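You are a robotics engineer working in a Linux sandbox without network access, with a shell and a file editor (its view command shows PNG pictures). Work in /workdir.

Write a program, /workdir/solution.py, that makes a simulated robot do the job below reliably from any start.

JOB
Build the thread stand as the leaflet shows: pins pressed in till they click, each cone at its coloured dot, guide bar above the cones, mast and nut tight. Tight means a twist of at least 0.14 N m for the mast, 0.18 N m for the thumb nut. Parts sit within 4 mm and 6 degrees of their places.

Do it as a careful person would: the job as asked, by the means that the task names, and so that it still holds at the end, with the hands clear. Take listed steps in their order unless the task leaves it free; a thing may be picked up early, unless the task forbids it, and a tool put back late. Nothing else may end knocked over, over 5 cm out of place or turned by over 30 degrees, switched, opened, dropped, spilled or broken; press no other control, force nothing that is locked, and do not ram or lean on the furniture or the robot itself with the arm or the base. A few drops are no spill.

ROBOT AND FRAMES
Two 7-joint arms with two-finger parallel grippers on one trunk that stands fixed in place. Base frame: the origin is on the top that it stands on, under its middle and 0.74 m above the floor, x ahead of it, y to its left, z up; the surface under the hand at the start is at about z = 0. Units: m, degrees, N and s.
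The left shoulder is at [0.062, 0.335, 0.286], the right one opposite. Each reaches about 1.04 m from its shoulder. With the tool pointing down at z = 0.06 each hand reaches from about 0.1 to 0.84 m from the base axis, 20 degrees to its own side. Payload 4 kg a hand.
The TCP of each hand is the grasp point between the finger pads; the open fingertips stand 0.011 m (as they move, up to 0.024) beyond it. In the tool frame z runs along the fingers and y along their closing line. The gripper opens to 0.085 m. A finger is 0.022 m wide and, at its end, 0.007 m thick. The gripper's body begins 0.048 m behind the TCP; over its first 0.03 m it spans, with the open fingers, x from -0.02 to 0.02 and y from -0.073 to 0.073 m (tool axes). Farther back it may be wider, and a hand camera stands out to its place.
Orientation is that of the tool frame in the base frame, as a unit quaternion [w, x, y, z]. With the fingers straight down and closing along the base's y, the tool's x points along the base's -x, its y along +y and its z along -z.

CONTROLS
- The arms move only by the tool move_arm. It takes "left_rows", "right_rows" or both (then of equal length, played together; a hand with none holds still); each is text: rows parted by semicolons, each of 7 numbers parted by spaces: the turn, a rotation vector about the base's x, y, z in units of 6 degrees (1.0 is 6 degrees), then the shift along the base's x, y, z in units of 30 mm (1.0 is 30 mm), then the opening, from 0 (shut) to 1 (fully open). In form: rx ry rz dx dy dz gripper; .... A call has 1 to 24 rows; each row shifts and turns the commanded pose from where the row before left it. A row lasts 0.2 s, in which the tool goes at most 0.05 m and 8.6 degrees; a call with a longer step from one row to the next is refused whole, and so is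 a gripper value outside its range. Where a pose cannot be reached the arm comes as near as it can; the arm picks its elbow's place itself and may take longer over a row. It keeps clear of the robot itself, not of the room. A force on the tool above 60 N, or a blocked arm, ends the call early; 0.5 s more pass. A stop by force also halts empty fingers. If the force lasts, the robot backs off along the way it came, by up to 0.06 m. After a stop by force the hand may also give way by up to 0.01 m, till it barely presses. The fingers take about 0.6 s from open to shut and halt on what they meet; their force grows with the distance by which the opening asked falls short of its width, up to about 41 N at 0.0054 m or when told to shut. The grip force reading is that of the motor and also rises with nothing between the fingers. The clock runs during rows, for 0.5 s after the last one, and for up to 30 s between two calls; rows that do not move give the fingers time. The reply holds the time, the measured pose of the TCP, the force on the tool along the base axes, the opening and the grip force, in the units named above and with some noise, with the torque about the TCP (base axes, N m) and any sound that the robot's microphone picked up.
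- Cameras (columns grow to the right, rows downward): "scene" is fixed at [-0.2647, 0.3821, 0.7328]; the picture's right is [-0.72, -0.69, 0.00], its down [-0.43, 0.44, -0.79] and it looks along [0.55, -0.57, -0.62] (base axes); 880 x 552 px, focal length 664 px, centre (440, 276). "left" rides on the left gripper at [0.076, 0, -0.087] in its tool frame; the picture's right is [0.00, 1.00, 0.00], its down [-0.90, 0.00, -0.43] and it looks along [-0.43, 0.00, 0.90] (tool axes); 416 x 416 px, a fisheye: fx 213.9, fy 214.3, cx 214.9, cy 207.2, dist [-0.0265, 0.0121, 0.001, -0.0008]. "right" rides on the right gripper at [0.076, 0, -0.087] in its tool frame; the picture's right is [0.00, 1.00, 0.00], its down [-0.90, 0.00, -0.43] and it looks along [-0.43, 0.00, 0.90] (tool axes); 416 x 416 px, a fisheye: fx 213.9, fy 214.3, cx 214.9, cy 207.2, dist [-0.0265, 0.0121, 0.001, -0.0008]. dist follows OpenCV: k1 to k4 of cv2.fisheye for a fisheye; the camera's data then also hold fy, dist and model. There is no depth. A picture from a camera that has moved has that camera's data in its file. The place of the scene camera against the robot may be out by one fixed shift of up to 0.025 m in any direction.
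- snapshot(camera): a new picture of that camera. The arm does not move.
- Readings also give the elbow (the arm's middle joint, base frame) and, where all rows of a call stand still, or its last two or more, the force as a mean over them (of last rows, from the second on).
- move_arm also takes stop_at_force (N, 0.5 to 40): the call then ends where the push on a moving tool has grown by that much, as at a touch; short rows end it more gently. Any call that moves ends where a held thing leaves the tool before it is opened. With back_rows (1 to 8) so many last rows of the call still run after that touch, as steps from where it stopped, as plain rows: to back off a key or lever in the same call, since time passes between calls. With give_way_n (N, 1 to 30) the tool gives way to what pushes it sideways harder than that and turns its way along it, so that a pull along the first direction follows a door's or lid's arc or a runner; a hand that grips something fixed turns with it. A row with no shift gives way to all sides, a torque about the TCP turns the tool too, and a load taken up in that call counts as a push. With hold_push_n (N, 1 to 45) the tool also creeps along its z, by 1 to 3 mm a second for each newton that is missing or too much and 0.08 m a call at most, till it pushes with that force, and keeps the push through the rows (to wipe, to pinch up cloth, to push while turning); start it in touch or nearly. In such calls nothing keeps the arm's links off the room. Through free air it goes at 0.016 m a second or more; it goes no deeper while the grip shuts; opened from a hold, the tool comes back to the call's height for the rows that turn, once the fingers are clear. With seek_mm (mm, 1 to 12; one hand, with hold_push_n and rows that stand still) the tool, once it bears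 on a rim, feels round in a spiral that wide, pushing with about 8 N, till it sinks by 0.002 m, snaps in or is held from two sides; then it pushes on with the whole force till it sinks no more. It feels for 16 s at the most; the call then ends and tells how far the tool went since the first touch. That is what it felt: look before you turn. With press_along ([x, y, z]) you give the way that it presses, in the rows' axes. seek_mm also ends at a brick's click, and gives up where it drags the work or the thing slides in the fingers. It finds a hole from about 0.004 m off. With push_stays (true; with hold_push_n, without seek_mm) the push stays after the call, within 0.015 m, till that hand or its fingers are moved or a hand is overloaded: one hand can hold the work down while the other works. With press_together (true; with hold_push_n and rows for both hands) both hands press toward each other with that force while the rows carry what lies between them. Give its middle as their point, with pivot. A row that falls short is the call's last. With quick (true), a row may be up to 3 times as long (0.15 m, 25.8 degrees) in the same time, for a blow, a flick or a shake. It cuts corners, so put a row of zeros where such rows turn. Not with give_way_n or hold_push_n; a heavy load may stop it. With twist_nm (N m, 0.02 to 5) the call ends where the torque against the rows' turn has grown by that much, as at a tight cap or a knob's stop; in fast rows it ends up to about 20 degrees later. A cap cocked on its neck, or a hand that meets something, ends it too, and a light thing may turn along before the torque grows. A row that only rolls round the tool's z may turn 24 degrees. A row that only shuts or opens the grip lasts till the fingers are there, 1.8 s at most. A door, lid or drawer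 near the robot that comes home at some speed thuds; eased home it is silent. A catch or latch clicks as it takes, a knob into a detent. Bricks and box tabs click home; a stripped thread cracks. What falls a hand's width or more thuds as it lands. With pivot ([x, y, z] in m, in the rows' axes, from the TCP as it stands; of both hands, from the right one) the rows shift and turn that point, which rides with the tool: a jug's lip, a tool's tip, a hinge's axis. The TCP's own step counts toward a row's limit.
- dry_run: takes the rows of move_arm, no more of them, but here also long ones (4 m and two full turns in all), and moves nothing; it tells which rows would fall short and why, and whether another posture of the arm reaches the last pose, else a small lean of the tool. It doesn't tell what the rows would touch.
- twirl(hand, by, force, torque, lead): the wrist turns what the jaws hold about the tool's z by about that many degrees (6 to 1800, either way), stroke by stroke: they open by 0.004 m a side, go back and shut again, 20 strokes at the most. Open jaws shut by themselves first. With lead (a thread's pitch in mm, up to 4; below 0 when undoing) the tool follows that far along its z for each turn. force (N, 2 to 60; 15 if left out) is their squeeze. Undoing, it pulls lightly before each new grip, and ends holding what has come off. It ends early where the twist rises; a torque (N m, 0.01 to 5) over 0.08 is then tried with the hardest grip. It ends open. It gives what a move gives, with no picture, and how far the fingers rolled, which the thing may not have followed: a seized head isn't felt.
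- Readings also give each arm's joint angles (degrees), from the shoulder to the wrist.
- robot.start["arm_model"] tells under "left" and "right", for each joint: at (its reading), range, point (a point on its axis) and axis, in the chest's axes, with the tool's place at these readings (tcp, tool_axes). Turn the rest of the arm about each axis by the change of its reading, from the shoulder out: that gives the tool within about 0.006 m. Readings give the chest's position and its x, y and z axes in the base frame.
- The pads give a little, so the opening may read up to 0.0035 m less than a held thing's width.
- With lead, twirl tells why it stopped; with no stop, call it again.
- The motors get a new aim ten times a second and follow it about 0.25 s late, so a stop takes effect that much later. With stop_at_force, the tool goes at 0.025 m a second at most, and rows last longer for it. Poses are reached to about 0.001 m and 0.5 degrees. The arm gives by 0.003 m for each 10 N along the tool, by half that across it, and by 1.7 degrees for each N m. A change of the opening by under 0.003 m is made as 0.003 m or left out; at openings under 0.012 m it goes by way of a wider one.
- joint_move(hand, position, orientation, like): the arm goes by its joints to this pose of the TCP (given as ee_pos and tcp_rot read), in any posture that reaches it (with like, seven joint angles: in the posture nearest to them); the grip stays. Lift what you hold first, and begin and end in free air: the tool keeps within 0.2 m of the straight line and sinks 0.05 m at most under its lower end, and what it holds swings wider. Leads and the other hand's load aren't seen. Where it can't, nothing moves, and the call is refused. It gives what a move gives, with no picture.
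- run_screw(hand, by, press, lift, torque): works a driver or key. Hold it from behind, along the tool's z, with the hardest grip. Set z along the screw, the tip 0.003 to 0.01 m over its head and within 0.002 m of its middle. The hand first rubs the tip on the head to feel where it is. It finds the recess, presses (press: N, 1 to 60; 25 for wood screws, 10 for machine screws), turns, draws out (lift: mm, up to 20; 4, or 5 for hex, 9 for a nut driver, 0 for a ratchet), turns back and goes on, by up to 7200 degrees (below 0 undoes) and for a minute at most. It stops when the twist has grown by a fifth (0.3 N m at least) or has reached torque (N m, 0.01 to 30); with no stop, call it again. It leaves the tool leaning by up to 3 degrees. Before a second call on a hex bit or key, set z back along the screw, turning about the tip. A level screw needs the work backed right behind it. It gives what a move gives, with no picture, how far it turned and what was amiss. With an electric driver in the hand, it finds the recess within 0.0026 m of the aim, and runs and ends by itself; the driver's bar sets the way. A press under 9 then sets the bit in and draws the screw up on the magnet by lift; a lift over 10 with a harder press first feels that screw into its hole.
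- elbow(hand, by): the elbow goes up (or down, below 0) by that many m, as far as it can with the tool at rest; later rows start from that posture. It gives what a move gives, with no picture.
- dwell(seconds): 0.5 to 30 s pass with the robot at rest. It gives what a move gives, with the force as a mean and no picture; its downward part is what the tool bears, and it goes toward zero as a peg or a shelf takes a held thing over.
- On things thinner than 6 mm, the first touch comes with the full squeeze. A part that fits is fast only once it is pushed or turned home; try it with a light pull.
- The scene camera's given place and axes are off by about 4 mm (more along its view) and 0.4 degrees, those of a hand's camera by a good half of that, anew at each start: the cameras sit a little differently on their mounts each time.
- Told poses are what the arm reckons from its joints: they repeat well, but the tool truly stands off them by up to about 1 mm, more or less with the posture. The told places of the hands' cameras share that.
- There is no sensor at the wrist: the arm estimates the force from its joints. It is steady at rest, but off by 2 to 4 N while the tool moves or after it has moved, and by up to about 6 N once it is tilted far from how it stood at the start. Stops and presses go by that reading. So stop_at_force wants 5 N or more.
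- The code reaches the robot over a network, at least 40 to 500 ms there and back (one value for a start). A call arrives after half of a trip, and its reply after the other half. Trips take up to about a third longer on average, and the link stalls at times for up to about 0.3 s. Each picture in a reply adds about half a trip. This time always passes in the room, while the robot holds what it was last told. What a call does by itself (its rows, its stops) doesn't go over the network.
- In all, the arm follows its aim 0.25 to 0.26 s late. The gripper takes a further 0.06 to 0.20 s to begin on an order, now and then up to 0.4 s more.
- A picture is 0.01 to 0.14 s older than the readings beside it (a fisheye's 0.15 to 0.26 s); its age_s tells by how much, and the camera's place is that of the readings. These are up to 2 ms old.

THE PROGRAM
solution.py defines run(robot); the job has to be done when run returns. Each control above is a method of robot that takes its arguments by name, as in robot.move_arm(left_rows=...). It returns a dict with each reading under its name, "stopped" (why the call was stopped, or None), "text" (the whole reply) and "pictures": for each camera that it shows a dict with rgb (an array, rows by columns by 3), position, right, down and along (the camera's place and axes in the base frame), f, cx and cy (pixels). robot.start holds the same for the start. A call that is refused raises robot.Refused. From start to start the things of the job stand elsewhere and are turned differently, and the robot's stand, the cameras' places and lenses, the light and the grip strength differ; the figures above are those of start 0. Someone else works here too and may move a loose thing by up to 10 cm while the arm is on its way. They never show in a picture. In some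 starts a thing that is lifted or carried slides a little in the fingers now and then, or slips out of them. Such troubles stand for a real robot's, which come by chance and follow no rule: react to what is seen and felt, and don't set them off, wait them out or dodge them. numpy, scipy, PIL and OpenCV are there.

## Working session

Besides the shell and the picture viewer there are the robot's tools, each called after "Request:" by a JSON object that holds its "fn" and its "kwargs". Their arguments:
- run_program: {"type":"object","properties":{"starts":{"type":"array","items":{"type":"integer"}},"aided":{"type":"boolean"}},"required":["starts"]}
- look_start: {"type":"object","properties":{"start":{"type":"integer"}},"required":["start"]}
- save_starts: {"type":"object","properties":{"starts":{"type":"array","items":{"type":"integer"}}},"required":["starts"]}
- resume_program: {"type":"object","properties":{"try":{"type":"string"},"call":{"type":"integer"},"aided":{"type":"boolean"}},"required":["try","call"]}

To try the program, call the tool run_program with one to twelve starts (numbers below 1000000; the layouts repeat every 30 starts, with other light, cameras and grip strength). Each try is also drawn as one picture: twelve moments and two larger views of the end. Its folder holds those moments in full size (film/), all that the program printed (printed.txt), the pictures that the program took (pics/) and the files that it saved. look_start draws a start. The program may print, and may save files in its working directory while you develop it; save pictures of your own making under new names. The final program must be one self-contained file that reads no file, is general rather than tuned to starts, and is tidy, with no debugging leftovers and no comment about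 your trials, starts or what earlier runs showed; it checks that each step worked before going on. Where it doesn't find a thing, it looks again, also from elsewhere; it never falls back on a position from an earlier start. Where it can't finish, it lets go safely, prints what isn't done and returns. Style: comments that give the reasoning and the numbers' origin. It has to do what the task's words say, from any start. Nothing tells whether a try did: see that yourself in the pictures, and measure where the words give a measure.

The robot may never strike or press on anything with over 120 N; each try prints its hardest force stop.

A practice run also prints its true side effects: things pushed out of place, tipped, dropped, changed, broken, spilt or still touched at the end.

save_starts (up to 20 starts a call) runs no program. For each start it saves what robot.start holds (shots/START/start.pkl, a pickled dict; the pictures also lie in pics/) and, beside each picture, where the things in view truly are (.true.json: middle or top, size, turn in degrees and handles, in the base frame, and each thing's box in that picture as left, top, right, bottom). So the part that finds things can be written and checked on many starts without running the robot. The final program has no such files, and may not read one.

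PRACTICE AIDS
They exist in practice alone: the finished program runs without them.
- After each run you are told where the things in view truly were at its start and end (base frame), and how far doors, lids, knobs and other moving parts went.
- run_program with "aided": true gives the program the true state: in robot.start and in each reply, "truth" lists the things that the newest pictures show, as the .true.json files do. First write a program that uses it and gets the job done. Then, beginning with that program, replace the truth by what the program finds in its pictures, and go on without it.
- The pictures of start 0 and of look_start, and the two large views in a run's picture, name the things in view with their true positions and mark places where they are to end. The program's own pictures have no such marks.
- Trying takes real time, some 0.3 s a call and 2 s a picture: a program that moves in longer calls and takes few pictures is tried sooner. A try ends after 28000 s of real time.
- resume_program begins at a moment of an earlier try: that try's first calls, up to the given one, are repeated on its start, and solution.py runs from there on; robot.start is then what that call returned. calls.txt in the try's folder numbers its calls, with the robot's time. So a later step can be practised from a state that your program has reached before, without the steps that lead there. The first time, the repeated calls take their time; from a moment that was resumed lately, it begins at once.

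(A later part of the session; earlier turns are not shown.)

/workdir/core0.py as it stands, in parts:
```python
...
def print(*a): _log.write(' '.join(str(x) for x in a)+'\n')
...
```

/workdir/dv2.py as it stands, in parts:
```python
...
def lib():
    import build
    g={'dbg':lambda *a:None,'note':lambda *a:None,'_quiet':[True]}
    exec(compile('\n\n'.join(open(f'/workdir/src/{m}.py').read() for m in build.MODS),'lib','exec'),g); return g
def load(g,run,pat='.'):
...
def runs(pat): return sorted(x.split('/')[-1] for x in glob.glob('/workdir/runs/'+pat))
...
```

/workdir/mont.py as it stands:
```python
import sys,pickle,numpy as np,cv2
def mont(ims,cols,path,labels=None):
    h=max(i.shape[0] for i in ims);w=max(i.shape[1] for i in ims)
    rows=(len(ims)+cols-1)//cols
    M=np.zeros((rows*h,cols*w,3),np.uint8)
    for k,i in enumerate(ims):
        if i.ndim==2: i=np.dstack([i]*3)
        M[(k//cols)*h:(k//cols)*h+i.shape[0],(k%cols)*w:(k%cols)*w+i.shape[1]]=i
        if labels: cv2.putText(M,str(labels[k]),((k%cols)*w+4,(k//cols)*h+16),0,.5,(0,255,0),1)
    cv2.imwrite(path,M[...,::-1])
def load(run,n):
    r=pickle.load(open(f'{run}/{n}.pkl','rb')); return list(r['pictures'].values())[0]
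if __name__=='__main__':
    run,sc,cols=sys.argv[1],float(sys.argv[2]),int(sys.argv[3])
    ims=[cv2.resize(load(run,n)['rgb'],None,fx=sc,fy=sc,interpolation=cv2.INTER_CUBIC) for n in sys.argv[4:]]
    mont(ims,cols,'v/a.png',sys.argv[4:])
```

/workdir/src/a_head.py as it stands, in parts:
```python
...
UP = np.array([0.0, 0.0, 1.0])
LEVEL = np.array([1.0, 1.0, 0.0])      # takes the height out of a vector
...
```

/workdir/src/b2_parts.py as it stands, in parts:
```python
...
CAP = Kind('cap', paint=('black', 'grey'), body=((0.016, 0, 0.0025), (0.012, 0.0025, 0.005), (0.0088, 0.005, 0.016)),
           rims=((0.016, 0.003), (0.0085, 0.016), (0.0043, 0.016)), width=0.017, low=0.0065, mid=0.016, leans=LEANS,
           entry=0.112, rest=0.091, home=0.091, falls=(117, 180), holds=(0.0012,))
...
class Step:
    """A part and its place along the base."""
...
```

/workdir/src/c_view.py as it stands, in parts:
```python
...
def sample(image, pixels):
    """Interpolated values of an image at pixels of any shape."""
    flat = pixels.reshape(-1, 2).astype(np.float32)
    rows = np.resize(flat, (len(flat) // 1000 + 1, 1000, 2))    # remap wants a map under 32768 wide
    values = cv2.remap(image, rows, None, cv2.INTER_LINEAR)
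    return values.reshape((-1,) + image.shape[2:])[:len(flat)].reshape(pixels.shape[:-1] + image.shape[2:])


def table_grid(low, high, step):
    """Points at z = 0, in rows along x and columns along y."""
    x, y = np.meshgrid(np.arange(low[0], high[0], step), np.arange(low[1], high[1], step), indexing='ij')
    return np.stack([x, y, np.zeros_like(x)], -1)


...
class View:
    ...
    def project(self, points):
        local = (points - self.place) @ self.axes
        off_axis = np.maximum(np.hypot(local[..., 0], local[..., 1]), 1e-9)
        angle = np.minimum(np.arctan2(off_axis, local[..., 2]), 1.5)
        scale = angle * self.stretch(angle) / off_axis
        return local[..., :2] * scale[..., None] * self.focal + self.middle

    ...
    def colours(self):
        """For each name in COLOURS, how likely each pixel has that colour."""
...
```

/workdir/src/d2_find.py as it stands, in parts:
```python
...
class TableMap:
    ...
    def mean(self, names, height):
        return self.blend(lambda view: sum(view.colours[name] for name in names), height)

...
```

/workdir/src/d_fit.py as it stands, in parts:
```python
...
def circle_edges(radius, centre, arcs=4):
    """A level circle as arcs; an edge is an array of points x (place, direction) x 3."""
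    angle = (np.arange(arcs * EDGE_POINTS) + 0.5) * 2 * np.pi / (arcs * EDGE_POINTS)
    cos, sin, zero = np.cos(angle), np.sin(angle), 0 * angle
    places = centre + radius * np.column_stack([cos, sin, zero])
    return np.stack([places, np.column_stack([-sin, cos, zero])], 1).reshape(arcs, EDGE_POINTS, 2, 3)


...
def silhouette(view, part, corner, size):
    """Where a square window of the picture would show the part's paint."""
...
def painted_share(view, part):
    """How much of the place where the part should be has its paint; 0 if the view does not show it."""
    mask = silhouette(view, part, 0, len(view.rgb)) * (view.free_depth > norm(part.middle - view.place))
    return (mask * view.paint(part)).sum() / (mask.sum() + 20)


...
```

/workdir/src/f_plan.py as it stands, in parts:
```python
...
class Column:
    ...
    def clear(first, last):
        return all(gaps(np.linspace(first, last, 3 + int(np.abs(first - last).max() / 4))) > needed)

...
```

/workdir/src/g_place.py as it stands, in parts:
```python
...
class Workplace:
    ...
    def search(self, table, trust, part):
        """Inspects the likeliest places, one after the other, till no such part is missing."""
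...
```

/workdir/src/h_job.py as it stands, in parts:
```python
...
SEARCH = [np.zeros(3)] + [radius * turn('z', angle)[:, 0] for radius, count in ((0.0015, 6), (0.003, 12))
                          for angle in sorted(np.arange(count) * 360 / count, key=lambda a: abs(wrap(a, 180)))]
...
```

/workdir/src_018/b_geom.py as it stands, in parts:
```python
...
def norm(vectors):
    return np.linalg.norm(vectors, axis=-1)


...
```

```bash
cd /workdir && python3 lg.py 019_start53 268 362 | grep -v 'dwell\|   peak\|   next' | cut -c1-215
```

```text
  #268 {left: 1x[0.03 0.00 0.00 0.21]} | t=546.6 p=[0.4309, -0.2367, 0.1474] F=[-0.6, -1.1, -0.8] w=0.0184 g=0.2 J=[59.9, 51.5, -0.9, 56.6, 9.7, 63.3, -46.2] stop=None []
  #269 {left: 13x[0.00 0.00 -0.12 0.21], stop_at_force: 6} | t=549.9 p=[0.4315, -0.2369, 0.0981] F=[-1.4, -0.1, 0.2] w=0.0184 g=0.1 J=[60.1, 54.5, -0.5, 59.9, 10.0, 57.1, -47.1] stop=None []
  #270 {left: 1x[0.00]} | t=550.9 p=[0.4314, -0.2368, 0.0981] F=[-1.3, 0.0, 0.4] w=0.0076 g=36.3 J=[60.1, 54.5, -0.5, 59.9, 10.0, 57.1, -47.1] stop=None []
width pin 7.6 8.0
  #271 {left: 4x[0.00 0.00 0.25 0.00]} | t=552.3 p=[0.4305, -0.2373, 0.1285] F=[-1.1, -0.3, -1.4] w=0.008 g=0.2 J=[60.1, 52.6, -0.7, 57.9, 9.7, 60.9, -46.5] stop=None []
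  #272 {left: 10x[0.00 0.00 0.61 0.00]} | t=553.9 p=[0.4309, -0.2372, 0.2264] F=[-0.8, -1.0, -0.7] w=0.0 g=29.5 J=[60.0, 48.6, -1.0, 47.7, 9.0, 74.7, -44.2] stop=stopped in row 6 (left hand): the held thing left the
TROUBLE the part slipped out of the fingers
  #274 snap p039 left trouble real=639
  #275 {left: 3x[0.00 0.00 0.95 0.00]} | t=557.5 p=[0.4311, -0.2369, 0.3121] F=[-1.4, -1.0, 0.4] w=0.0 g=30.1 J=[60.1, 49.3, -0.7, 30.6, 8.5, 91.1, -41.7] stop=None []
  #276 joint_move {hand: left, like: [0.0, -10.0, 0.0, 55.0, 0.0, 80.0, -41.7]} | t=561.0 p=[0.4621, 0.3307, 0.745] F=[-2.2, -1.0, -2.0] w=0.0 g=29.6 J=[2.1, -10.0, 1.9, 54.8, 0.2, 80.3, -41.6] stop=None []
  #277 {right: 1x[1.00]} | t=562.4 p=[0.4629, -0.3304, 0.7449] F=[-2.2, 1.2, 1.2] w=0.0852 g=0.1 J=[1.3, -9.9, 0.9, 54.8, 0.6, 80.3, -152.2] stop=None []
  #278 joint_move {hand: right, like: [-59.2, -21.4, -0.0, 121.5, -0.0, 79.9, -0.8]} | t=570.8 p=[0.1401, -0.4638, 0.3126] F=[-1.2, -0.8, 0.2] w=0.0852 g=0.0 J=[-57.2, -21.6, 1.3, 121.7, 0.6, 79.7, -2.0] stop=None [
  #280 snap p040 right survey real=654
  #281 joint_move {hand: right, like: [-26.2, -1.1, -0.0, 106.6, -0.0, 74.5, 11.2]} | t=574.4 p=[0.3257, -0.4597, 0.313] F=[-1.0, 0.2, 2.5] w=0.0852 g=0.1 J=[-27.7, -0.7, -1.5, 106.3, 0.1, 74.8, 11.3] stop=None []
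  #283 snap p041 right survey real=657
  #284 joint_move {hand: right, like: [20.1, 2.5, 0.0, 102.9, -0.0, 74.6, -20.1]} | t=578.5 p=[0.3617, -0.2196, 0.3131] F=[-1.0, 0.7, 1.6] w=0.0852 g=0.0 J=[16.3, 2.7, -4.0, 102.8, 0.4, 74.7, -20.4] stop=None []
  #286 snap p042 right survey real=661
  #287 joint_move {hand: right, like: [56.7, -3.8, -0.0, 109.1, -0.0, 74.7, 138.3]} | t=588.6 p=[0.2112, -0.0997, 0.3126] F=[-0.3, 0.6, 1.3] w=0.0852 g=0.0 J=[50.1, -3.6, -6.0, 109.0, -0.2, 74.6, 139.0] stop=None []
  #289 snap p043 right survey real=670
  #290 joint_move {hand: right, like: [0.0, -10.0, 0.0, 55.0, 0.0, 80.0, 139.0]} | t=593.1 p=[0.4625, -0.3304, 0.7444] F=[-1.2, 0.4, 0.6] w=0.0852 g=0.0 J=[1.6, -10.1, 1.2, 55.2, 0.5, 79.9, 138.9] stop=None []
  #291 {left: 1x[1.00]} | t=594.6 p=[0.4625, 0.3303, 0.7446] F=[-2.2, -1.2, -1.9] w=0.0852 g=0.0 J=[2.1, -9.9, 1.8, 54.8, 0.3, 80.4, -41.6] stop=None []
  #292 joint_move {hand: left, like: [51.4, -8.4, 0.0, 113.1, 0.0, 75.3, 143.6]} | t=604.7 p=[0.2111, 0.1407, 0.3132] F=[-1.1, 0.2, -0.4] w=0.0852 g=0.0 J=[49.1, -8.5, -1.8, 113.1, -0.2, 75.3, 144.2] stop=None []
  #294 snap p044 left survey real=683
  #295 joint_move {hand: left, like: [43.6, 15.7, 0.0, 86.9, 0.0, 77.4, -28.6]} | t=615.7 p=[0.3646, 0.0401, 0.3128] F=[-0.7, 0.3, -2.1] w=0.0852 g=0.0 J=[43.2, 15.8, -0.2, 86.7, 0.0, 77.7, -28.2] stop=None []
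  #297 snap p045 left survey real=691
  #298 joint_move {hand: left, like: [113.9, -10.1, 89.8, 104.6, 10.4, 75.7, -26.8]} | t=621.5 p=[0.3618, 0.2608, 0.3134] F=[-0.7, -0.8, -1.0] w=0.0852 g=0.0 J=[109.3, -16.2, 81.1, 106.1, 16.2, 77.0, -32.4] stop=Non
  #300 snap p046 left survey real=696
  #301 joint_move {hand: left, like: [64.6, -12.2, 42.6, 111.1, 19.8, 94.0, -31.0]} | t=625.7 p=[0.2513, 0.3735, 0.3404] F=[-0.1, 0.4, -2.9] w=0.0852 g=0.1 J=[63.3, -13.3, 41.9, 112.0, 20.3, 94.0, -30.8] stop=None [
  #302 joint_move {hand: left, like: [-1.6, -20.8, 0.0, 121.2, 0.0, 79.6, -58.4]} | t=629.4 p=[0.2198, 0.3339, 0.3129] F=[-0.6, 0.2, -1.2] w=0.0852 g=0.1 J=[-2.5, -20.5, -0.3, 121.1, -0.1, 79.8, -57.7] stop=None []
  #304 snap p047 left survey real=703
base 0.8653184 [ 0.31  -0.186  0.   ] 90.0
base fit 0.3826 [ 0.2175 -0.4349] 0.0668
bar 0.8184261 [ 0.382 -0.27   0.   ] 90.0
cone red
cone yellow
cone green
cone blue
seat 
cap 
nut 
pin row [08  0.42   0.   ] 32.0
loose [('bar', '', [0.382, -0.27], 0), ('cone', 'red', [0.428, -0.552], 0), ('cone', 'yellow', [0.22, -0.382], 0), ('cone', 'green', [0.442, -0.436], 0), ('cone', 'blue', [0.308, -0.484], 0), ('seat', '', [0.132, 0.
plan 262.2863 left 128.3486 [0.014 0.434 0.005] 36 36
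  #305 {left: 1x[0.21]} | t=640.9 p=[0.2198, 0.3339, 0.3129] F=[-0.7, 0.2, -1.3] w=0.018 g=0.0 J=[-2.4, -20.5, -0.3, 121.1, -0.1, 79.8, -57.7] stop=None []
TROUBLE the left arm finds no clear way
  #306 snap p048 left trouble real=720
  #307 joint_move {hand: left, like: [0.0, -10.0, 0.0, 55.0, 0.0, 80.0, -57.7]} | t=645.4 p=[0.463, 0.33, 0.7453] F=[-2.2, 0.3, -0.9] w=0.018 g=0.1 J=[-2.5, -9.8, -1.4, 54.7, -0.8, 80.2, -57.2] stop=None []
  #308 joint_move {hand: right, like: [-55.1, -12.4, -0.0, 116.1, -0.0, 76.3, -19.9]} | t=654.2 p=[0.183, -0.5061, 0.3126] F=[-1.1, 0.3, 0.3] w=0.0852 g=0.0 J=[-51.4, -12.5, 3.4, 116.2, 0.5, 76.3, -20.5] stop=None [
  #310 snap p049 right survey real=731
  #311 joint_move {hand: right, like: [-28.6, 4.7, -0.0, 100.5, -0.0, 74.8, -1.4]} | t=657.6 p=[0.357, -0.4919, 0.313] F=[-2.9, 0.5, -0.8] w=0.0852 g=0.0 J=[-27.1, 4.9, 1.6, 100.4, 0.1, 75.0, -1.4] stop=None []
  #313 snap p050 right survey real=735
  #314 joint_move {hand: right, like: [-52.9, 10.9, -74.4, 101.4, 10.8, 75.9, -23.9]} | t=662.9 p=[0.3864, -0.2702, 0.3132] F=[-1.0, -0.8, 0.8] w=0.0852 g=0.1 J=[-47.9, 12.3, -69.0, 99.9, 11.8, 75.9, -23.7] stop=Non
  #316 snap p051 right survey real=739
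  #317 joint_move {hand: right, like: [35.9, -13.4, -0.0, 116.8, -0.0, 76.6, 114.1]} | t=672.0 p=[0.229, -0.2081, 0.3128] F=[-1.2, 0.1, 1.5] w=0.0852 g=0.1 J=[34.3, -13.4, -0.6, 116.8, -0.4, 76.6, 115.1] stop=None [
  #319 snap p052 right survey real=746
  #320 joint_move {hand: right, like: [0.0, -10.0, 0.0, 55.0, 0.0, 80.0, 115.1]} | t=676.8 p=[0.4623, -0.3303, 0.745] F=[-1.4, 1.4, 1.9] w=0.0852 g=0.0 J=[3.6, -9.9, 2.2, 54.7, 1.6, 80.4, 114.3] stop=None []
  #321 {left: 1x[1.00]} | t=678.2 p=[0.4629, 0.3299, 0.7451] F=[-2.1, 0.2, -1.0] w=0.0852 g=0.0 J=[-2.5, -9.9, -1.4, 54.8, -0.8, 80.1, -57.2] stop=None []
  #322 joint_move {hand: left, like: [81.9, -8.6, 37.0, 78.9, 20.8, 95.3, 36.6]} | t=683.8 p=[0.3712, 0.2015, 0.5071] F=[-1.9, -1.1, -0.5] w=0.0852 g=0.0 J=[81.9, -9.9, 36.5, 79.9, 21.6, 95.3, 36.2] stop=None []
  #323 joint_move {hand: left, like: [144.8, -19.9, 71.1, 108.1, 19.1, 79.2, 101.5]} | t=688.0 p=[0.2382, 0.1099, 0.313] F=[-0.6, -2.0, -0.9] w=0.0852 g=0.1 J=[140.5, -20.4, 68.6, 109.7, 19.4, 78.6, 103.1] stop=None
  #325 snap p053 left survey real=757
  #326 joint_move {hand: left, like: [47.8, 24.6, 0.0, 73.8, 0.0, 81.6, -47.8]} | t=697.7 p=[0.3866, -0.0294, 0.3127] F=[-0.4, -0.7, -1.1] w=0.0852 g=0.1 J=[48.3, 24.6, 0.9, 73.8, -0.2, 81.7, -47.4] stop=None []
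  #328 snap p054 left survey real=764
  #329 joint_move {hand: left, like: [16.9, 5.6, 0.0, 99.6, 0.0, 74.9, -1.9]} | t=702.3 p=[0.3889, 0.2299, 0.3131] F=[0.5, -0.4, -0.9] w=0.0852 g=0.1 J=[18.7, 5.6, 2.2, 99.5, -0.2, 75.1, -1.6] stop=None []
  #331 snap p055 left survey real=767
  #332 joint_move {hand: left, like: [-20.4, -20.7, -19.4, 120.1, -6.9, 79.6, -41.6]} | t=706.4 p=[0.2289, 0.2962, 0.3132] F=[-0.1, -0.6, -0.5] w=0.0852 g=0.0 J=[-19.6, -20.1, -18.8, 119.6, -6.4, 79.5, -42.0] stop=N
  #334 snap p056 left survey real=770
base 0.84414786 [ 0.31  -0.186  0.   ] 90.0
base fit 0.3756 [0. 0.] -0.0674
bar 0.8111828 [ 0.382 -0.27   0.   ] 90.0
cone red
cone yellow
cone green
cone blue
seat 
cap 
nut 
pin row [-0.08 -0.8   0.  ] 0.0
   line 0.6720593 [ 0.488 -0.246  0.   ]
  #335 joint_move {hand: left, like: [53.6, 63.9, 0.0, 28.8, 0.0, 87.2, 109.7]} | t=724.4 p=[0.4706, -0.227, 0.1459] F=[0.4, -0.4, -1.1] w=0.0852 g=0.1 J=[53.2, 63.8, -1.6, 29.3, 1.6, 86.8, 109.3] stop=None []
  #337 snap p057 left close pin real=791
  #338 joint_move {hand: left, like: [0.0, -10.0, 0.0, 55.0, 0.0, 80.0, 109.3]} | t=729.9 p=[0.462, 0.33, 0.745] F=[-2.5, -1.4, -1.8] w=0.0852 g=0.0 J=[0.8, -10.0, 0.8, 54.9, 0.1, 80.3, 109.5] stop=None []
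  #339 joint_move {hand: right, like: [6.1, 25.1, -0.0, 107.2, -0.0, 47.7, -34.4]} | t=738.2 p=[0.4679, -0.2868, 0.1462] F=[-1.0, -0.2, 0.8] w=0.0852 g=0.0 J=[6.1, 24.9, 0.5, 107.5, -0.5, 47.5, -33.7] stop=None []
  #341 snap p058 right close pin real=800
  #342 joint_move {hand: right, like: [12.5, 28.7, -0.0, 100.6, -0.0, 50.6, 49.2]} | t=744.6 p=[0.4947, -0.2339, 0.1458] F=[-1.3, 0.6, 2.4] w=0.0852 g=0.0 J=[10.8, 28.9, -2.1, 100.4, 1.3, 50.9, 48.1] stop=None []
  #344 snap p059 right close pin real=804
pose pin [(90, 44, 0.54)]
note inspect pin 0.5377956 [ 0.486  -0.2463  0.004 ] 90 44
loose [('bar', '', [0.382, -0.27], 0), ('cone', 'red', [0.428, -0.552], 0), ('cone', 'yellow', [0.22, -0.382], 0), ('cone', 'green', [0.44, -0.436], 0), ('cone', 'blue', [0.308, -0.484], 0), ('seat', '', [0.132, 0.1
plan 258.8967 left 141.4674 [ 0.4512 -0.2794  0.004 ] -10 80
  #345 joint_move {hand: right, like: [0.0, -10.0, 0.0, 55.0, 0.0, 80.0, 48.1]} | t=754.4 p=[0.4618, -0.3296, 0.7454] F=[-0.4, 1.0, 0.2] w=0.0852 g=0.1 J=[0.4, -10.1, 0.6, 55.0, -0.2, 80.0, 48.3] stop=None []
  #346 {left: 1x[0.21]} | t=755.9 p=[0.4626, 0.3298, 0.7446] F=[-2.5, -1.5, -1.3] w=0.018 g=0.0 J=[0.9, -9.9, 0.8, 54.8, 0.1, 80.3, 109.5] stop=None []
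  #347 joint_move {hand: left, like: [47.4, 72.0, -15.4, 11.3, 4.7, 96.3, -95.1]} | t=767.0 p=[0.4907, -0.2423, 0.1501] F=[-0.6, 0.2, -2.5] w=0.018 g=0.0 J=[47.9, 71.7, -8.2, 12.0, -2.3, 95.6, -94.0] stop=None []
  #348 dry {'left': '4x[0.00 0.00 -1.02 0.21]'} every row is in reach
  #349 {left: 4x[0.00 0.00 -0.79 0.21]} | t=768.5 p=[0.4909, -0.2416, 0.0538] F=[-0.8, -0.6, -1.1] w=0.018 g=0.0 J=[45.9, 73.2, -13.7, 26.9, 3.0, 79.6, -93.7] stop=None []
  #351 snap p060 left hover pin real=826
  #352 {left: 7x[0.00 0.00 -0.12 0.21], stop_at_force: 6} | t=771.9 p=[0.4903, -0.2417, 0.0264] F=[-0.3, 0.2, -1.2] w=0.018 g=0.0 J=[45.8, 74.8, -13.5, 28.5, 3.0, 76.6, -93.4] stop=None []
  #353 {left: 1x[0.00]} | t=772.9 p=[0.4903, -0.2418, 0.0267] F=[-0.2, 0.1, -1.1] w=0.0076 g=36.6 J=[45.8, 74.7, -13.4, 28.5, 3.0, 76.6, -93.4] stop=None []
width pin 7.6 8.0
  #354 {left: 4x[0.00 0.00 0.25 0.00]} | t=774.4 p=[0.4908, -0.2418, 0.0571] F=[-1.5, -0.5, -2.1] w=0.0076 g=36.7 J=[46.0, 73.1, -13.3, 26.6, 2.7, 80.1, -93.7] stop=None []
  #355 {left: 5x[0.00 0.00 0.61 0.00]} | t=776.1 p=[0.4897, -0.2421, 0.1489] F=[0.0, -0.8, -1.6] w=0.0076 g=37.1 J=[47.4, 71.8, -12.7, 12.4, 2.0, 95.3, -94.5] stop=None []
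  #356 joint_move {hand: left, like: [40.4, -6.9, -22.8, 18.5, 57.5, 109.0, -131.2]} | t=782.1 p=[0.3243, 0.2945, 0.8905] F=[-1.7, -1.1, -2.6] w=0.0076 g=36.5 J=[36.4, -6.4, -23.7, 18.0, 54.8, 108.4, -130.6] stop=No
  #357 joint_move {hand: left, like: [69.9, 52.1, -39.2, 100.4, 119.5, 91.3, -136.7]} | t=788.4 p=[0.2889, -0.2974, 0.2667] F=[-4.2, -1.2, -2.1] w=0.0076 g=36.5 J=[71.1, 52.7, -37.6, 99.2, 119.1, 90.5, -136.8] stop=
  #358 dry {'left': '5x[0.00 0 -1.30 0.00]'} every row is in reach
  #360 snap p061 left high pin real=846
base fit 0.2943 [1.1603 1.1603] 0.4156
  #361 {left: 7x[0.01 0.00 -0.59 0.00]} | t=792.7 p=[0.2917, -0.297, 0.1424] F=[-3.1, -0.9, -2.1] w=0.0076 g=37.1 J=[73.9, 66.9, -32.0, 97.9, 125.4, 94.1, -148.6] stop=None []
```

```bash
cd /workdir && cat > /tmp/fun.py <<'E'
import re,glob,numpy as np,pickle
out=[]
for d in sorted(glob.glob('runs/01[6-9]_*')):
    cur=[];p=None;last=''
    def flush():
        if len(cur)>1: out.append((d[5:],cur[0][0],np.array([c[1] for c in cur])))
        cur.clear()
    for l in open(d+'/log.txt'):
        m=re.search(r' p=\[(.*?)\]',l)
        if m: p=np.array(eval(m[1]))*1000
        if l.startswith('touch'):
            v=[float(x) for x in re.findall(r'-?\d+\.?\d*(?:e[-+]?\d+)?',l)]
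            cur.append((l.split()[1],[p[0],p[1],v[2]]))
        if l.startswith(('=====','TROUBLE')): flush()
    flush()
pickle.dump(out,open('/tmp/fun.pkl','wb'))
for d,k,a in out:
    if k in('pin','seat','nut','mast','bar'): print(d,k,' '.join(f'({x-a[-1,0]:.1f},{y-a[-1,1]:.1f})|{np.hypot(x-a[-1,0],y-a[-1,1]):.1f}:{h:.1f}' for x,y,h in a[:-1]),f'=> {a[-1,2]:.1f}')
E
python3 /tmp/fun.py | cut -c1-420
```

```text
017_start0 mast (0.5,0.4)|0.6:28.2 (2.0,6.7)|7.0:30.0 => 20.2
017_start0 pin (-0.6,1.0)|1.2:25.7 (-6.4,-1.7)|6.6:27.8 (-1.4,3.6)|3.9:28.0 => 20.2
017_start0 pin (-0.1,-2.2)|2.2:27.0 (6.1,-3.4)|7.0:28.3 (-0.7,-2.8)|2.9:27.1 => 22.7
017_start0 pin (-0.4,1.0)|1.1:26.9 (-6.3,-1.9)|6.6:27.7 (-1.4,2.8)|3.1:27.7 => 19.9
017_start0 seat (-2.1,0.3)|2.1:27.6 => 16.4
017_start1 pin (0.0,-2.1)|2.1:26.6 (5.3,-4.2)|6.8:27.7 (-2.2,-3.4)|4.0:27.5 => 20.5
017_start1 pin (0.2,-0.9)|0.9:25.9 (-6.0,1.1)|6.1:28.1 (0.2,0.2)|0.3:25.9 (-0.7,-2.2)|2.3:27.6 => 23.7
017_start1 seat (-2.3,-0.9)|2.5:27.7 (-0.4,-2.3)|2.3:27.6 (-3.2,-0.7)|3.3:27.7 (-1.3,0.3)|1.3:27.4 (-3.4,-0.4)|3.4:27.6 (-3.4,-2.0)|3.9:27.7 (-1.7,-2.1)|2.7:27.7 (1.0,-1.0)|1.4:26.2 (-5.5,0.4)|5.5:27.2 => 15.9
017_start1 bar (-0.4,0.6)|0.7:187.8 (-0.8,-1.2)|1.4:188.1 (-0.8,1.9)|2.1:188.0 => 166.1
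017_start13 seat (-0.9,1.5)|1.7:26.2 (-0.5,2.9)|2.9:27.0 (-1.1,1.1)|1.6:25.9 (-0.7,2.3)|2.4:26.4 (-2.9,2.3)|3.7:27.2 => 15.9
017_start13 bar (-3.1,0.2)|3.1:187.9 (-3.2,0.7)|3.3:187.9 (-3.6,-1.1)|3.8:187.9 (-5.0,0.4)|5.0:187.9 (-4.3,-0.9)|4.4:187.8 (-1.4,-0.4)|1.5:187.9 (-0.9,1.2)|1.5:187.9 (-2.5,2.9)|3.8:187.9 (-1.9,-3.2)|3.7:187.9 (-3.8,2.2)|4.4:188.0 (-3.3,-2.4)|4.1:187.8 (-1.2,-2.7)|3.0:188.0 (-1.7,2.1)|2.7:187.9 (-5.1,1.4)|5.3:187.9 (-5.6,-1.4)|5.8:188.0 (-0.8,-1.8)|2.0:187.6 (-0.3,1.4)|1.4:187.9 (-5.7,-0.3)|5.7:187.9 => 188.1
017_start13 bar (195.3,-62.4)|205.0:0.0 => 166.4
017_start2 seat (1.4,0.7)|1.6:26.5 (2.8,0.3)|2.8:27.5 (-0.2,0.5)|0.5:26.0 (2.3,2.2)|3.2:27.5 (0.9,2.0)|2.2:27.6 => 15.8
017_start28 pin (-0.4,1.5)|1.6:27.7 (-6.4,-1.1)|6.5:29.2 (-0.1,0.7)|0.7:25.1 (-1.7,3.2)|3.6:27.2 => 20.3
017_start28 seat (0.9,1.5)|1.7:27.7 (1.5,2.0)|2.5:27.8 (-0.5,3.3)|3.3:27.6 (1.7,3.1)|3.5:27.5 (0.6,3.4)|3.5:27.5 (0.0,0.6)|0.6:27.5 (1.4,0.4)|1.5:27.4 (5.0,2.3)|5.5:29.3 (-2.1,2.0)|2.9:27.1 (2.9,2.8)|4.0:27.2 (-1.9,4.3)|4.7:27.9 (-2.4,0.7)|2.5:26.9 (2.6,-0.1)|2.6:27.0 (2.0,4.8)|5.2:27.4 (-0.1,5.5)|5.5:27.8 (-1.1,0.3)|1.1:25.8 (1.1,-0.8)|1.4:27.3 (0.9,5.2)|5.3:27.7 => 26.4
017_start28 seat (-148.9,163.2)|220.9:-0.4 (1.4,0.0)|1.4:26.1 (3.2,-0.7)|3.3:28.0 => 15.9
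017_start28 seat (-1.9,-0.6)|2.0:26.9 => 16.1
017_start28 bar (-2.3,0.9)|2.5:189.0 (-3.6,2.3)|4.3:189.2 (-2.4,-1.1)|2.6:189.1 (-4.0,0.8)|4.1:189.1 (-3.9,0.4)|3.9:189.0 (-1.1,-0.3)|1.1:189.1 (-1.3,1.6)|2.1:189.0 (-2.3,3.2)|3.9:189.2 (-2.1,-2.4)|3.2:189.1 (-3.7,3.7)|5.2:189.1 (-3.9,-2.3)|4.5:189.1 (-0.6,-2.6)|2.7:189.1 (-0.8,3.6)|3.7:189.0 (-4.9,2.3)|5.4:189.1 (-4.3,-1.6)|4.6:189.0 (0.7,-0.2)|0.7:189.0 (-0.5,2.4)|2.5:189.2 (-5.5,0.4)|5.5:189.0 => 189.4
017_start28 bar (106.8,-50.4)|118.1:0.8 => 166.3
017_start3 bar (-1.1,1.6)|1.9:188.1 (-1.4,3.4)|3.7:188.0 (-2.5,0.1)|2.5:188.1 (-3.2,1.3)|3.5:188.0 (-3.2,0.9)|3.3:187.7 => 165.9
017_start4 pin (-1.2,1.1)|1.6:26.2 (-6.0,-2.3)|6.4:27.9 (-1.4,2.2)|2.6:27.0 => 20.9
017_start5 pin (-0.4,0.3)|0.5:26.3 (-6.5,-0.2)|6.5:28.4 (-1.7,1.5)|2.3:26.8 => 21.6
017_start5 pin (1.3,-0.2)|1.3:26.5 (-6.7,-1.5)|6.9:28.1 (0.4,1.0)|1.1:26.9 (0.4,-1.6)|1.6:26.5 => 20.6
017_start8 pin (0.4,0.4)|0.6:26.1 (6.4,-1.6)|6.6:28.2 => 21.0
017_start8 seat (0.4,2.0)|2.0:26.8 (2.4,2.0)|3.1:27.5 (-0.8,1.8)|2.0:27.2 (2.2,3.4)|4.0:28.1 (0.1,2.8)|2.8:27.8 => 16.3
017_start8 seat (-1.0,-0.9)|1.3:26.2 => 15.8
017_start8 bar (-1.4,0.4)|1.5:187.9 (-2.1,2.9)|3.6:188.2 (-1.3,0.0)|1.3:187.8 (-3.1,1.9)|3.6:188.2 (-3.1,0.1)|3.1:188.2 => 166.1
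019_start45 seat (-0.6,-1.2)|1.3:26.6 (0.2,-1.9)|1.9:26.5 (-1.1,-0.3)|1.1:26.5 (0.8,-0.5)|0.9:26.1 => 16.0
019_start52 pin (0.6,-0.1)|0.6:26.1 (-5.2,-2.2)|5.6:27.9 (0.9,1.7)|1.9:28.0 (0.6,-1.6)|1.7:25.9 => 20.9
019_start52 nut (0.9,-1.2)|1.5:187.2 (-5.5,-1.0)|5.6:188.0 (1.0,-0.2)|1.0:186.6 (1.6,-2.6)|3.1:188.0 => 184.0
019_start53 pin (-0.3,-0.4)|0.5:25.8 (4.5,-4.0)|6.0:28.0 (-0.7,-2.5)|2.6:26.3 => 20.5
019_start53 pin (-0.4,-0.8)|0.9:26.7 (6.4,-0.6)|6.4:27.8 (-0.1,-2.5)|2.5:26.7 => 20.3
019_start53 seat (-1.6,1.4)|2.1:26.6 => 16.5
019_start60 pin (0.4,-1.8)|1.8:25.8 (6.2,-4.3)|7.5:28.1 (0.8,-3.1)|3.2:26.7 (1.5,0.0)|1.5:25.8 (1.6,-3.1)|3.5:27.9 (2.3,-1.3)|2.6:26.5 => 20.6
019_start60 pin (-0.2,-1.3)|1.3:26.6 (6.2,-2.7)|6.8:28.1 (-0.1,-1.5)|1.5:25.9 => 21.2
019_start60 pin (-0.9,-1.2)|1.5:25.9 (0.4,-7.4)|7.4:28.1 (-1.9,-1.4)|2.4:26.5 (0.2,-1.5)|1.5:26.9 (-1.3,-2.4)|2.7:27.1 (0.6,-2.0)|2.1:27.2 => 20.8
019_start60 seat (-3.4,1.6)|3.8:26.6 (-1.8,3.0)|3.5:27.1 (-3.2,1.5)|3.5:27.1 (-2.8,3.4)|4.4:25.9 (-3.8,2.7)|4.7:26.6 (-2.3,1.6)|2.8:26.4 (-1.5,2.5)|2.9:27.0 (-0.5,4.2)|4.2:27.8 (-3.9,-0.4)|3.9:27.9 (-2.6,5.2)|5.8:27.9 (-5.1,1.0)|5.2:28.0 (-3.0,-0.5)|3.0:27.4 (0.3,2.6)|2.6:28.4 (-3.6,5.3)|6.4:28.2 (-5.9,2.8)|6.5:27.7 (-1.5,-1.1)|1.9:27.7 (-0.4,1.4)|1.5:27.9 (-4.0,5.2)|6.6:27.8 => 27.8
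019_start60 seat (-0.5,-0.8)|0.9:26.4 => 16.0
```

```bash
cd /workdir && cat > /tmp/pk.py <<'E'
import sys; sys.path.insert(0,'/workdir')
from dv2 import *
g=lib(); globals().update({k:v for k,v in g.items() if not k.startswith('__')})
OFFSETS = table_grid((-0.0045, -0.0045), (0.0046, 0.0046), 0.00025)
def mk(sig=0.0006,miss=0.15,cap=0.0007,pw=2,s0=0.001,blur=2):
  def nxt(touches):
    touches=np.array(touches)
    apart = norm((OFFSETS[..., None, :] - touches) * LEVEL)
    misfit = np.min([np.var(touches[:, 2] - slope * np.minimum(apart, 0.0028), -1) for slope in (0, 0.8)], 0)
    odds = np.exp(-len(touches) * (misfit-misfit.min()) / sig**2 / 2) * miss ** (apart < cap).sum(-1) / (1 + (norm(OFFSETS)/s0)**2)**pw
    return OFFSETS.reshape(-1,3)[cv2.GaussianBlur(odds, (0,0), blur).argmax()]
  return nxt
def fixed(t): return SEARCH[len(t)%19]
def sim(f,err,capt,slope,R,N=300,M=30):
    rng=np.random.default_rng(1); n=[]
    for _ in range(N):
        c=rng.normal(0,err,3)*LEVEL; t=[]; aim=np.zeros(3); bias=rng.normal(0,.0002,3)*LEVEL
        for k in range(M):
            p=aim+bias+rng.normal(0,.00035,3)*LEVEL; d=norm(p-c)
            if d<capt: break
            t.append(p+rng.normal(0,.00015,3)*LEVEL+UP*(slope*min(d,R)+rng.normal(0,.00035))); aim=f(t)
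        else: k=M
        n.append(k+1)
    n=np.array(n); return f'{n.mean():.1f}/{(n>19).mean():.2f}/{(n>M).mean():.2f}'
for name,f in [('fixed',fixed),('adapt',mk()),('sig.8',mk(sig=.0008)),('cap.9',mk(cap=.0009)),('pw1.5',mk(pw=1.5)),('miss.3',mk(miss=.3)),('blur1',mk(blur=1))]:
    print(name,[sim(f,*a) for a in [(.0007,.0006,1,.0024),(.0007,.0006,.6,.0035),(.0015,.0006,1,.0024),(.0007,.0007,0,1),(.0015,.0008,0,1)]])
E
python3 /tmp/pk.py
```

```text
fixed ['14.5/0.49/0.25', '14.5/0.49/0.25', '18.7/0.55/0.38', '11.0/0.36/0.14', '12.8/0.29/0.14']
adapt ['4.4/0.00/0.00', '4.8/0.02/0.00', '9.4/0.12/0.05', '4.4/0.02/0.00', '13.4/0.30/0.16']
sig.8 ['4.5/0.02/0.00', '4.7/0.01/0.00', '11.1/0.16/0.06', '4.5/0.02/0.00', '12.7/0.28/0.15']
cap.9 ['4.4/0.01/0.00', '5.1/0.02/0.00', '8.4/0.08/0.01', '5.0/0.05/0.02', '11.0/0.20/0.09']
pw1.5 ['3.8/0.00/0.00', '4.5/0.01/0.00', '9.1/0.10/0.03', '4.9/0.03/0.02', '12.1/0.25/0.13']
miss.3 ['4.3/0.00/0.00', '5.0/0.01/0.00', '10.1/0.14/0.06', '4.6/0.03/0.01', '14.4/0.33/0.21']
blur1 ['4.3/0.01/0.00', '4.6/0.01/0.00', '9.9/0.16/0.06', '4.7/0.02/0.00', '13.4/0.30/0.17']
```

```bash
cd /workdir && grep -A12 '^pin row \[-0.008' runs/019_start53/log.txt | grep 'peak\|next' | head -3; grep -h -A5 '^pin row' runs/019_*/log.txt | grep 'peak' | awk '{printf "%.2f ", $2}'; cat > /tmp/t14.py <<'E'
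import sys; sys.path.insert(0,'/workdir')
from dv2 import *
g=lib(); globals().update({k:v for k,v in g.items() if not k.startswith('__')})
R={}
for run in runs('019_*')+['017_start15','017_start22','017_start2','017_start4','017_start8']:
    for v in load(g,run,'^done (cap|cone)|^close bar'):
        if v.tag.startswith('close'): continue
        st=v.done[-1]
        if st.kind is not v.kind: continue
        part=Step(CAP,st.along).part(v.base)
        mask = silhouette(v, part, 0, len(v.rgb)) * (v.free_depth > norm(part.middle - v.place))
        lum=np.log((v.rgb[...,1]+1.)/v.camera.wood[1])
        f=lambda im:(mask*im).sum()/(mask.sum()+20)
        R.setdefault(v.kind.name,[]).append([f(v.colours['black']),f(v.colours['grey']),f(v.colours['white']),f(lum)])
for k,a in R.items(): print(k,len(a),'black grey white lum\n',np.percentile(a,[0,10,50,90,100],axis=0).round(2).T)
E
python3 /tmp/t14.py
```

```text
   peak 0.4948 [0.014 0.434]
   next 0.0 [-0.08 -0.8 ]
0.53 0.35 0.33 0.26 0.86 0.82 0.81 0.74 0.79 0.71 0.67 0.65 0.49 0.76 0.73 0.69 0.57 cone 28 black grey white lum
 [[ 0.01  0.01  0.03  0.22  0.38]
 [ 0.16  0.23  0.31  0.46  0.51]
 [ 0.    0.02  0.24  0.33  0.45]
 [-0.68 -0.43 -0.08  0.21  0.29]]
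cap 28 black grey white lum
 [[ 0.48  0.55  0.63  0.75  0.83]
 [ 0.02  0.05  0.12  0.21  0.29]
 [ 0.    0.    0.    0.01  0.03]
 [-1.39 -1.37 -0.81 -0.69 -0.57]]
```

```bash
cd /workdir && cat > /tmp/t14.py <<'E'
import sys; sys.path.insert(0,'/workdir')
from dv2 import *
g=lib(); globals().update({k:v for k,v in g.items() if not k.startswith('__')})
R={}
for run in runs('019_*')+runs('017_*'):
    for v in load(g,run,'^done (cap|cone)'):
        st=v.done[-1]
        if st.kind is not v.kind: continue
        part=Step(CAP,st.along).part(v.base)
        ring=v.project(circle_edges(0.0095,part.foot)[:,:,0])
        lum=np.log((v.rgb[...,1]+1.)/v.camera.wood[1])
        R.setdefault(v.kind.name,[]).append([sample(v.colours['black'],ring).mean(),sample(lum,ring).mean(),painted_share(v,part)])
for k,a in R.items(): print(k,len(a),'black lum share\n',np.percentile(a,[0,10,50,90,100],axis=0).round(2).T)
E
python3 /tmp/t14.py
```

```text
cone 56 black lum share
 [[ 0.    0.    0.    0.02  0.48]
 [-0.47 -0.09  0.37  0.52  0.74]
 [ 0.22  0.25  0.37  0.63  0.71]]
cap 56 black lum share
 [[ 0.55  0.63  0.74  0.87  0.93]
 [-1.79 -1.33 -0.83 -0.66 -0.6 ]
 [ 0.66  0.72  0.76  0.84  0.89]]
```

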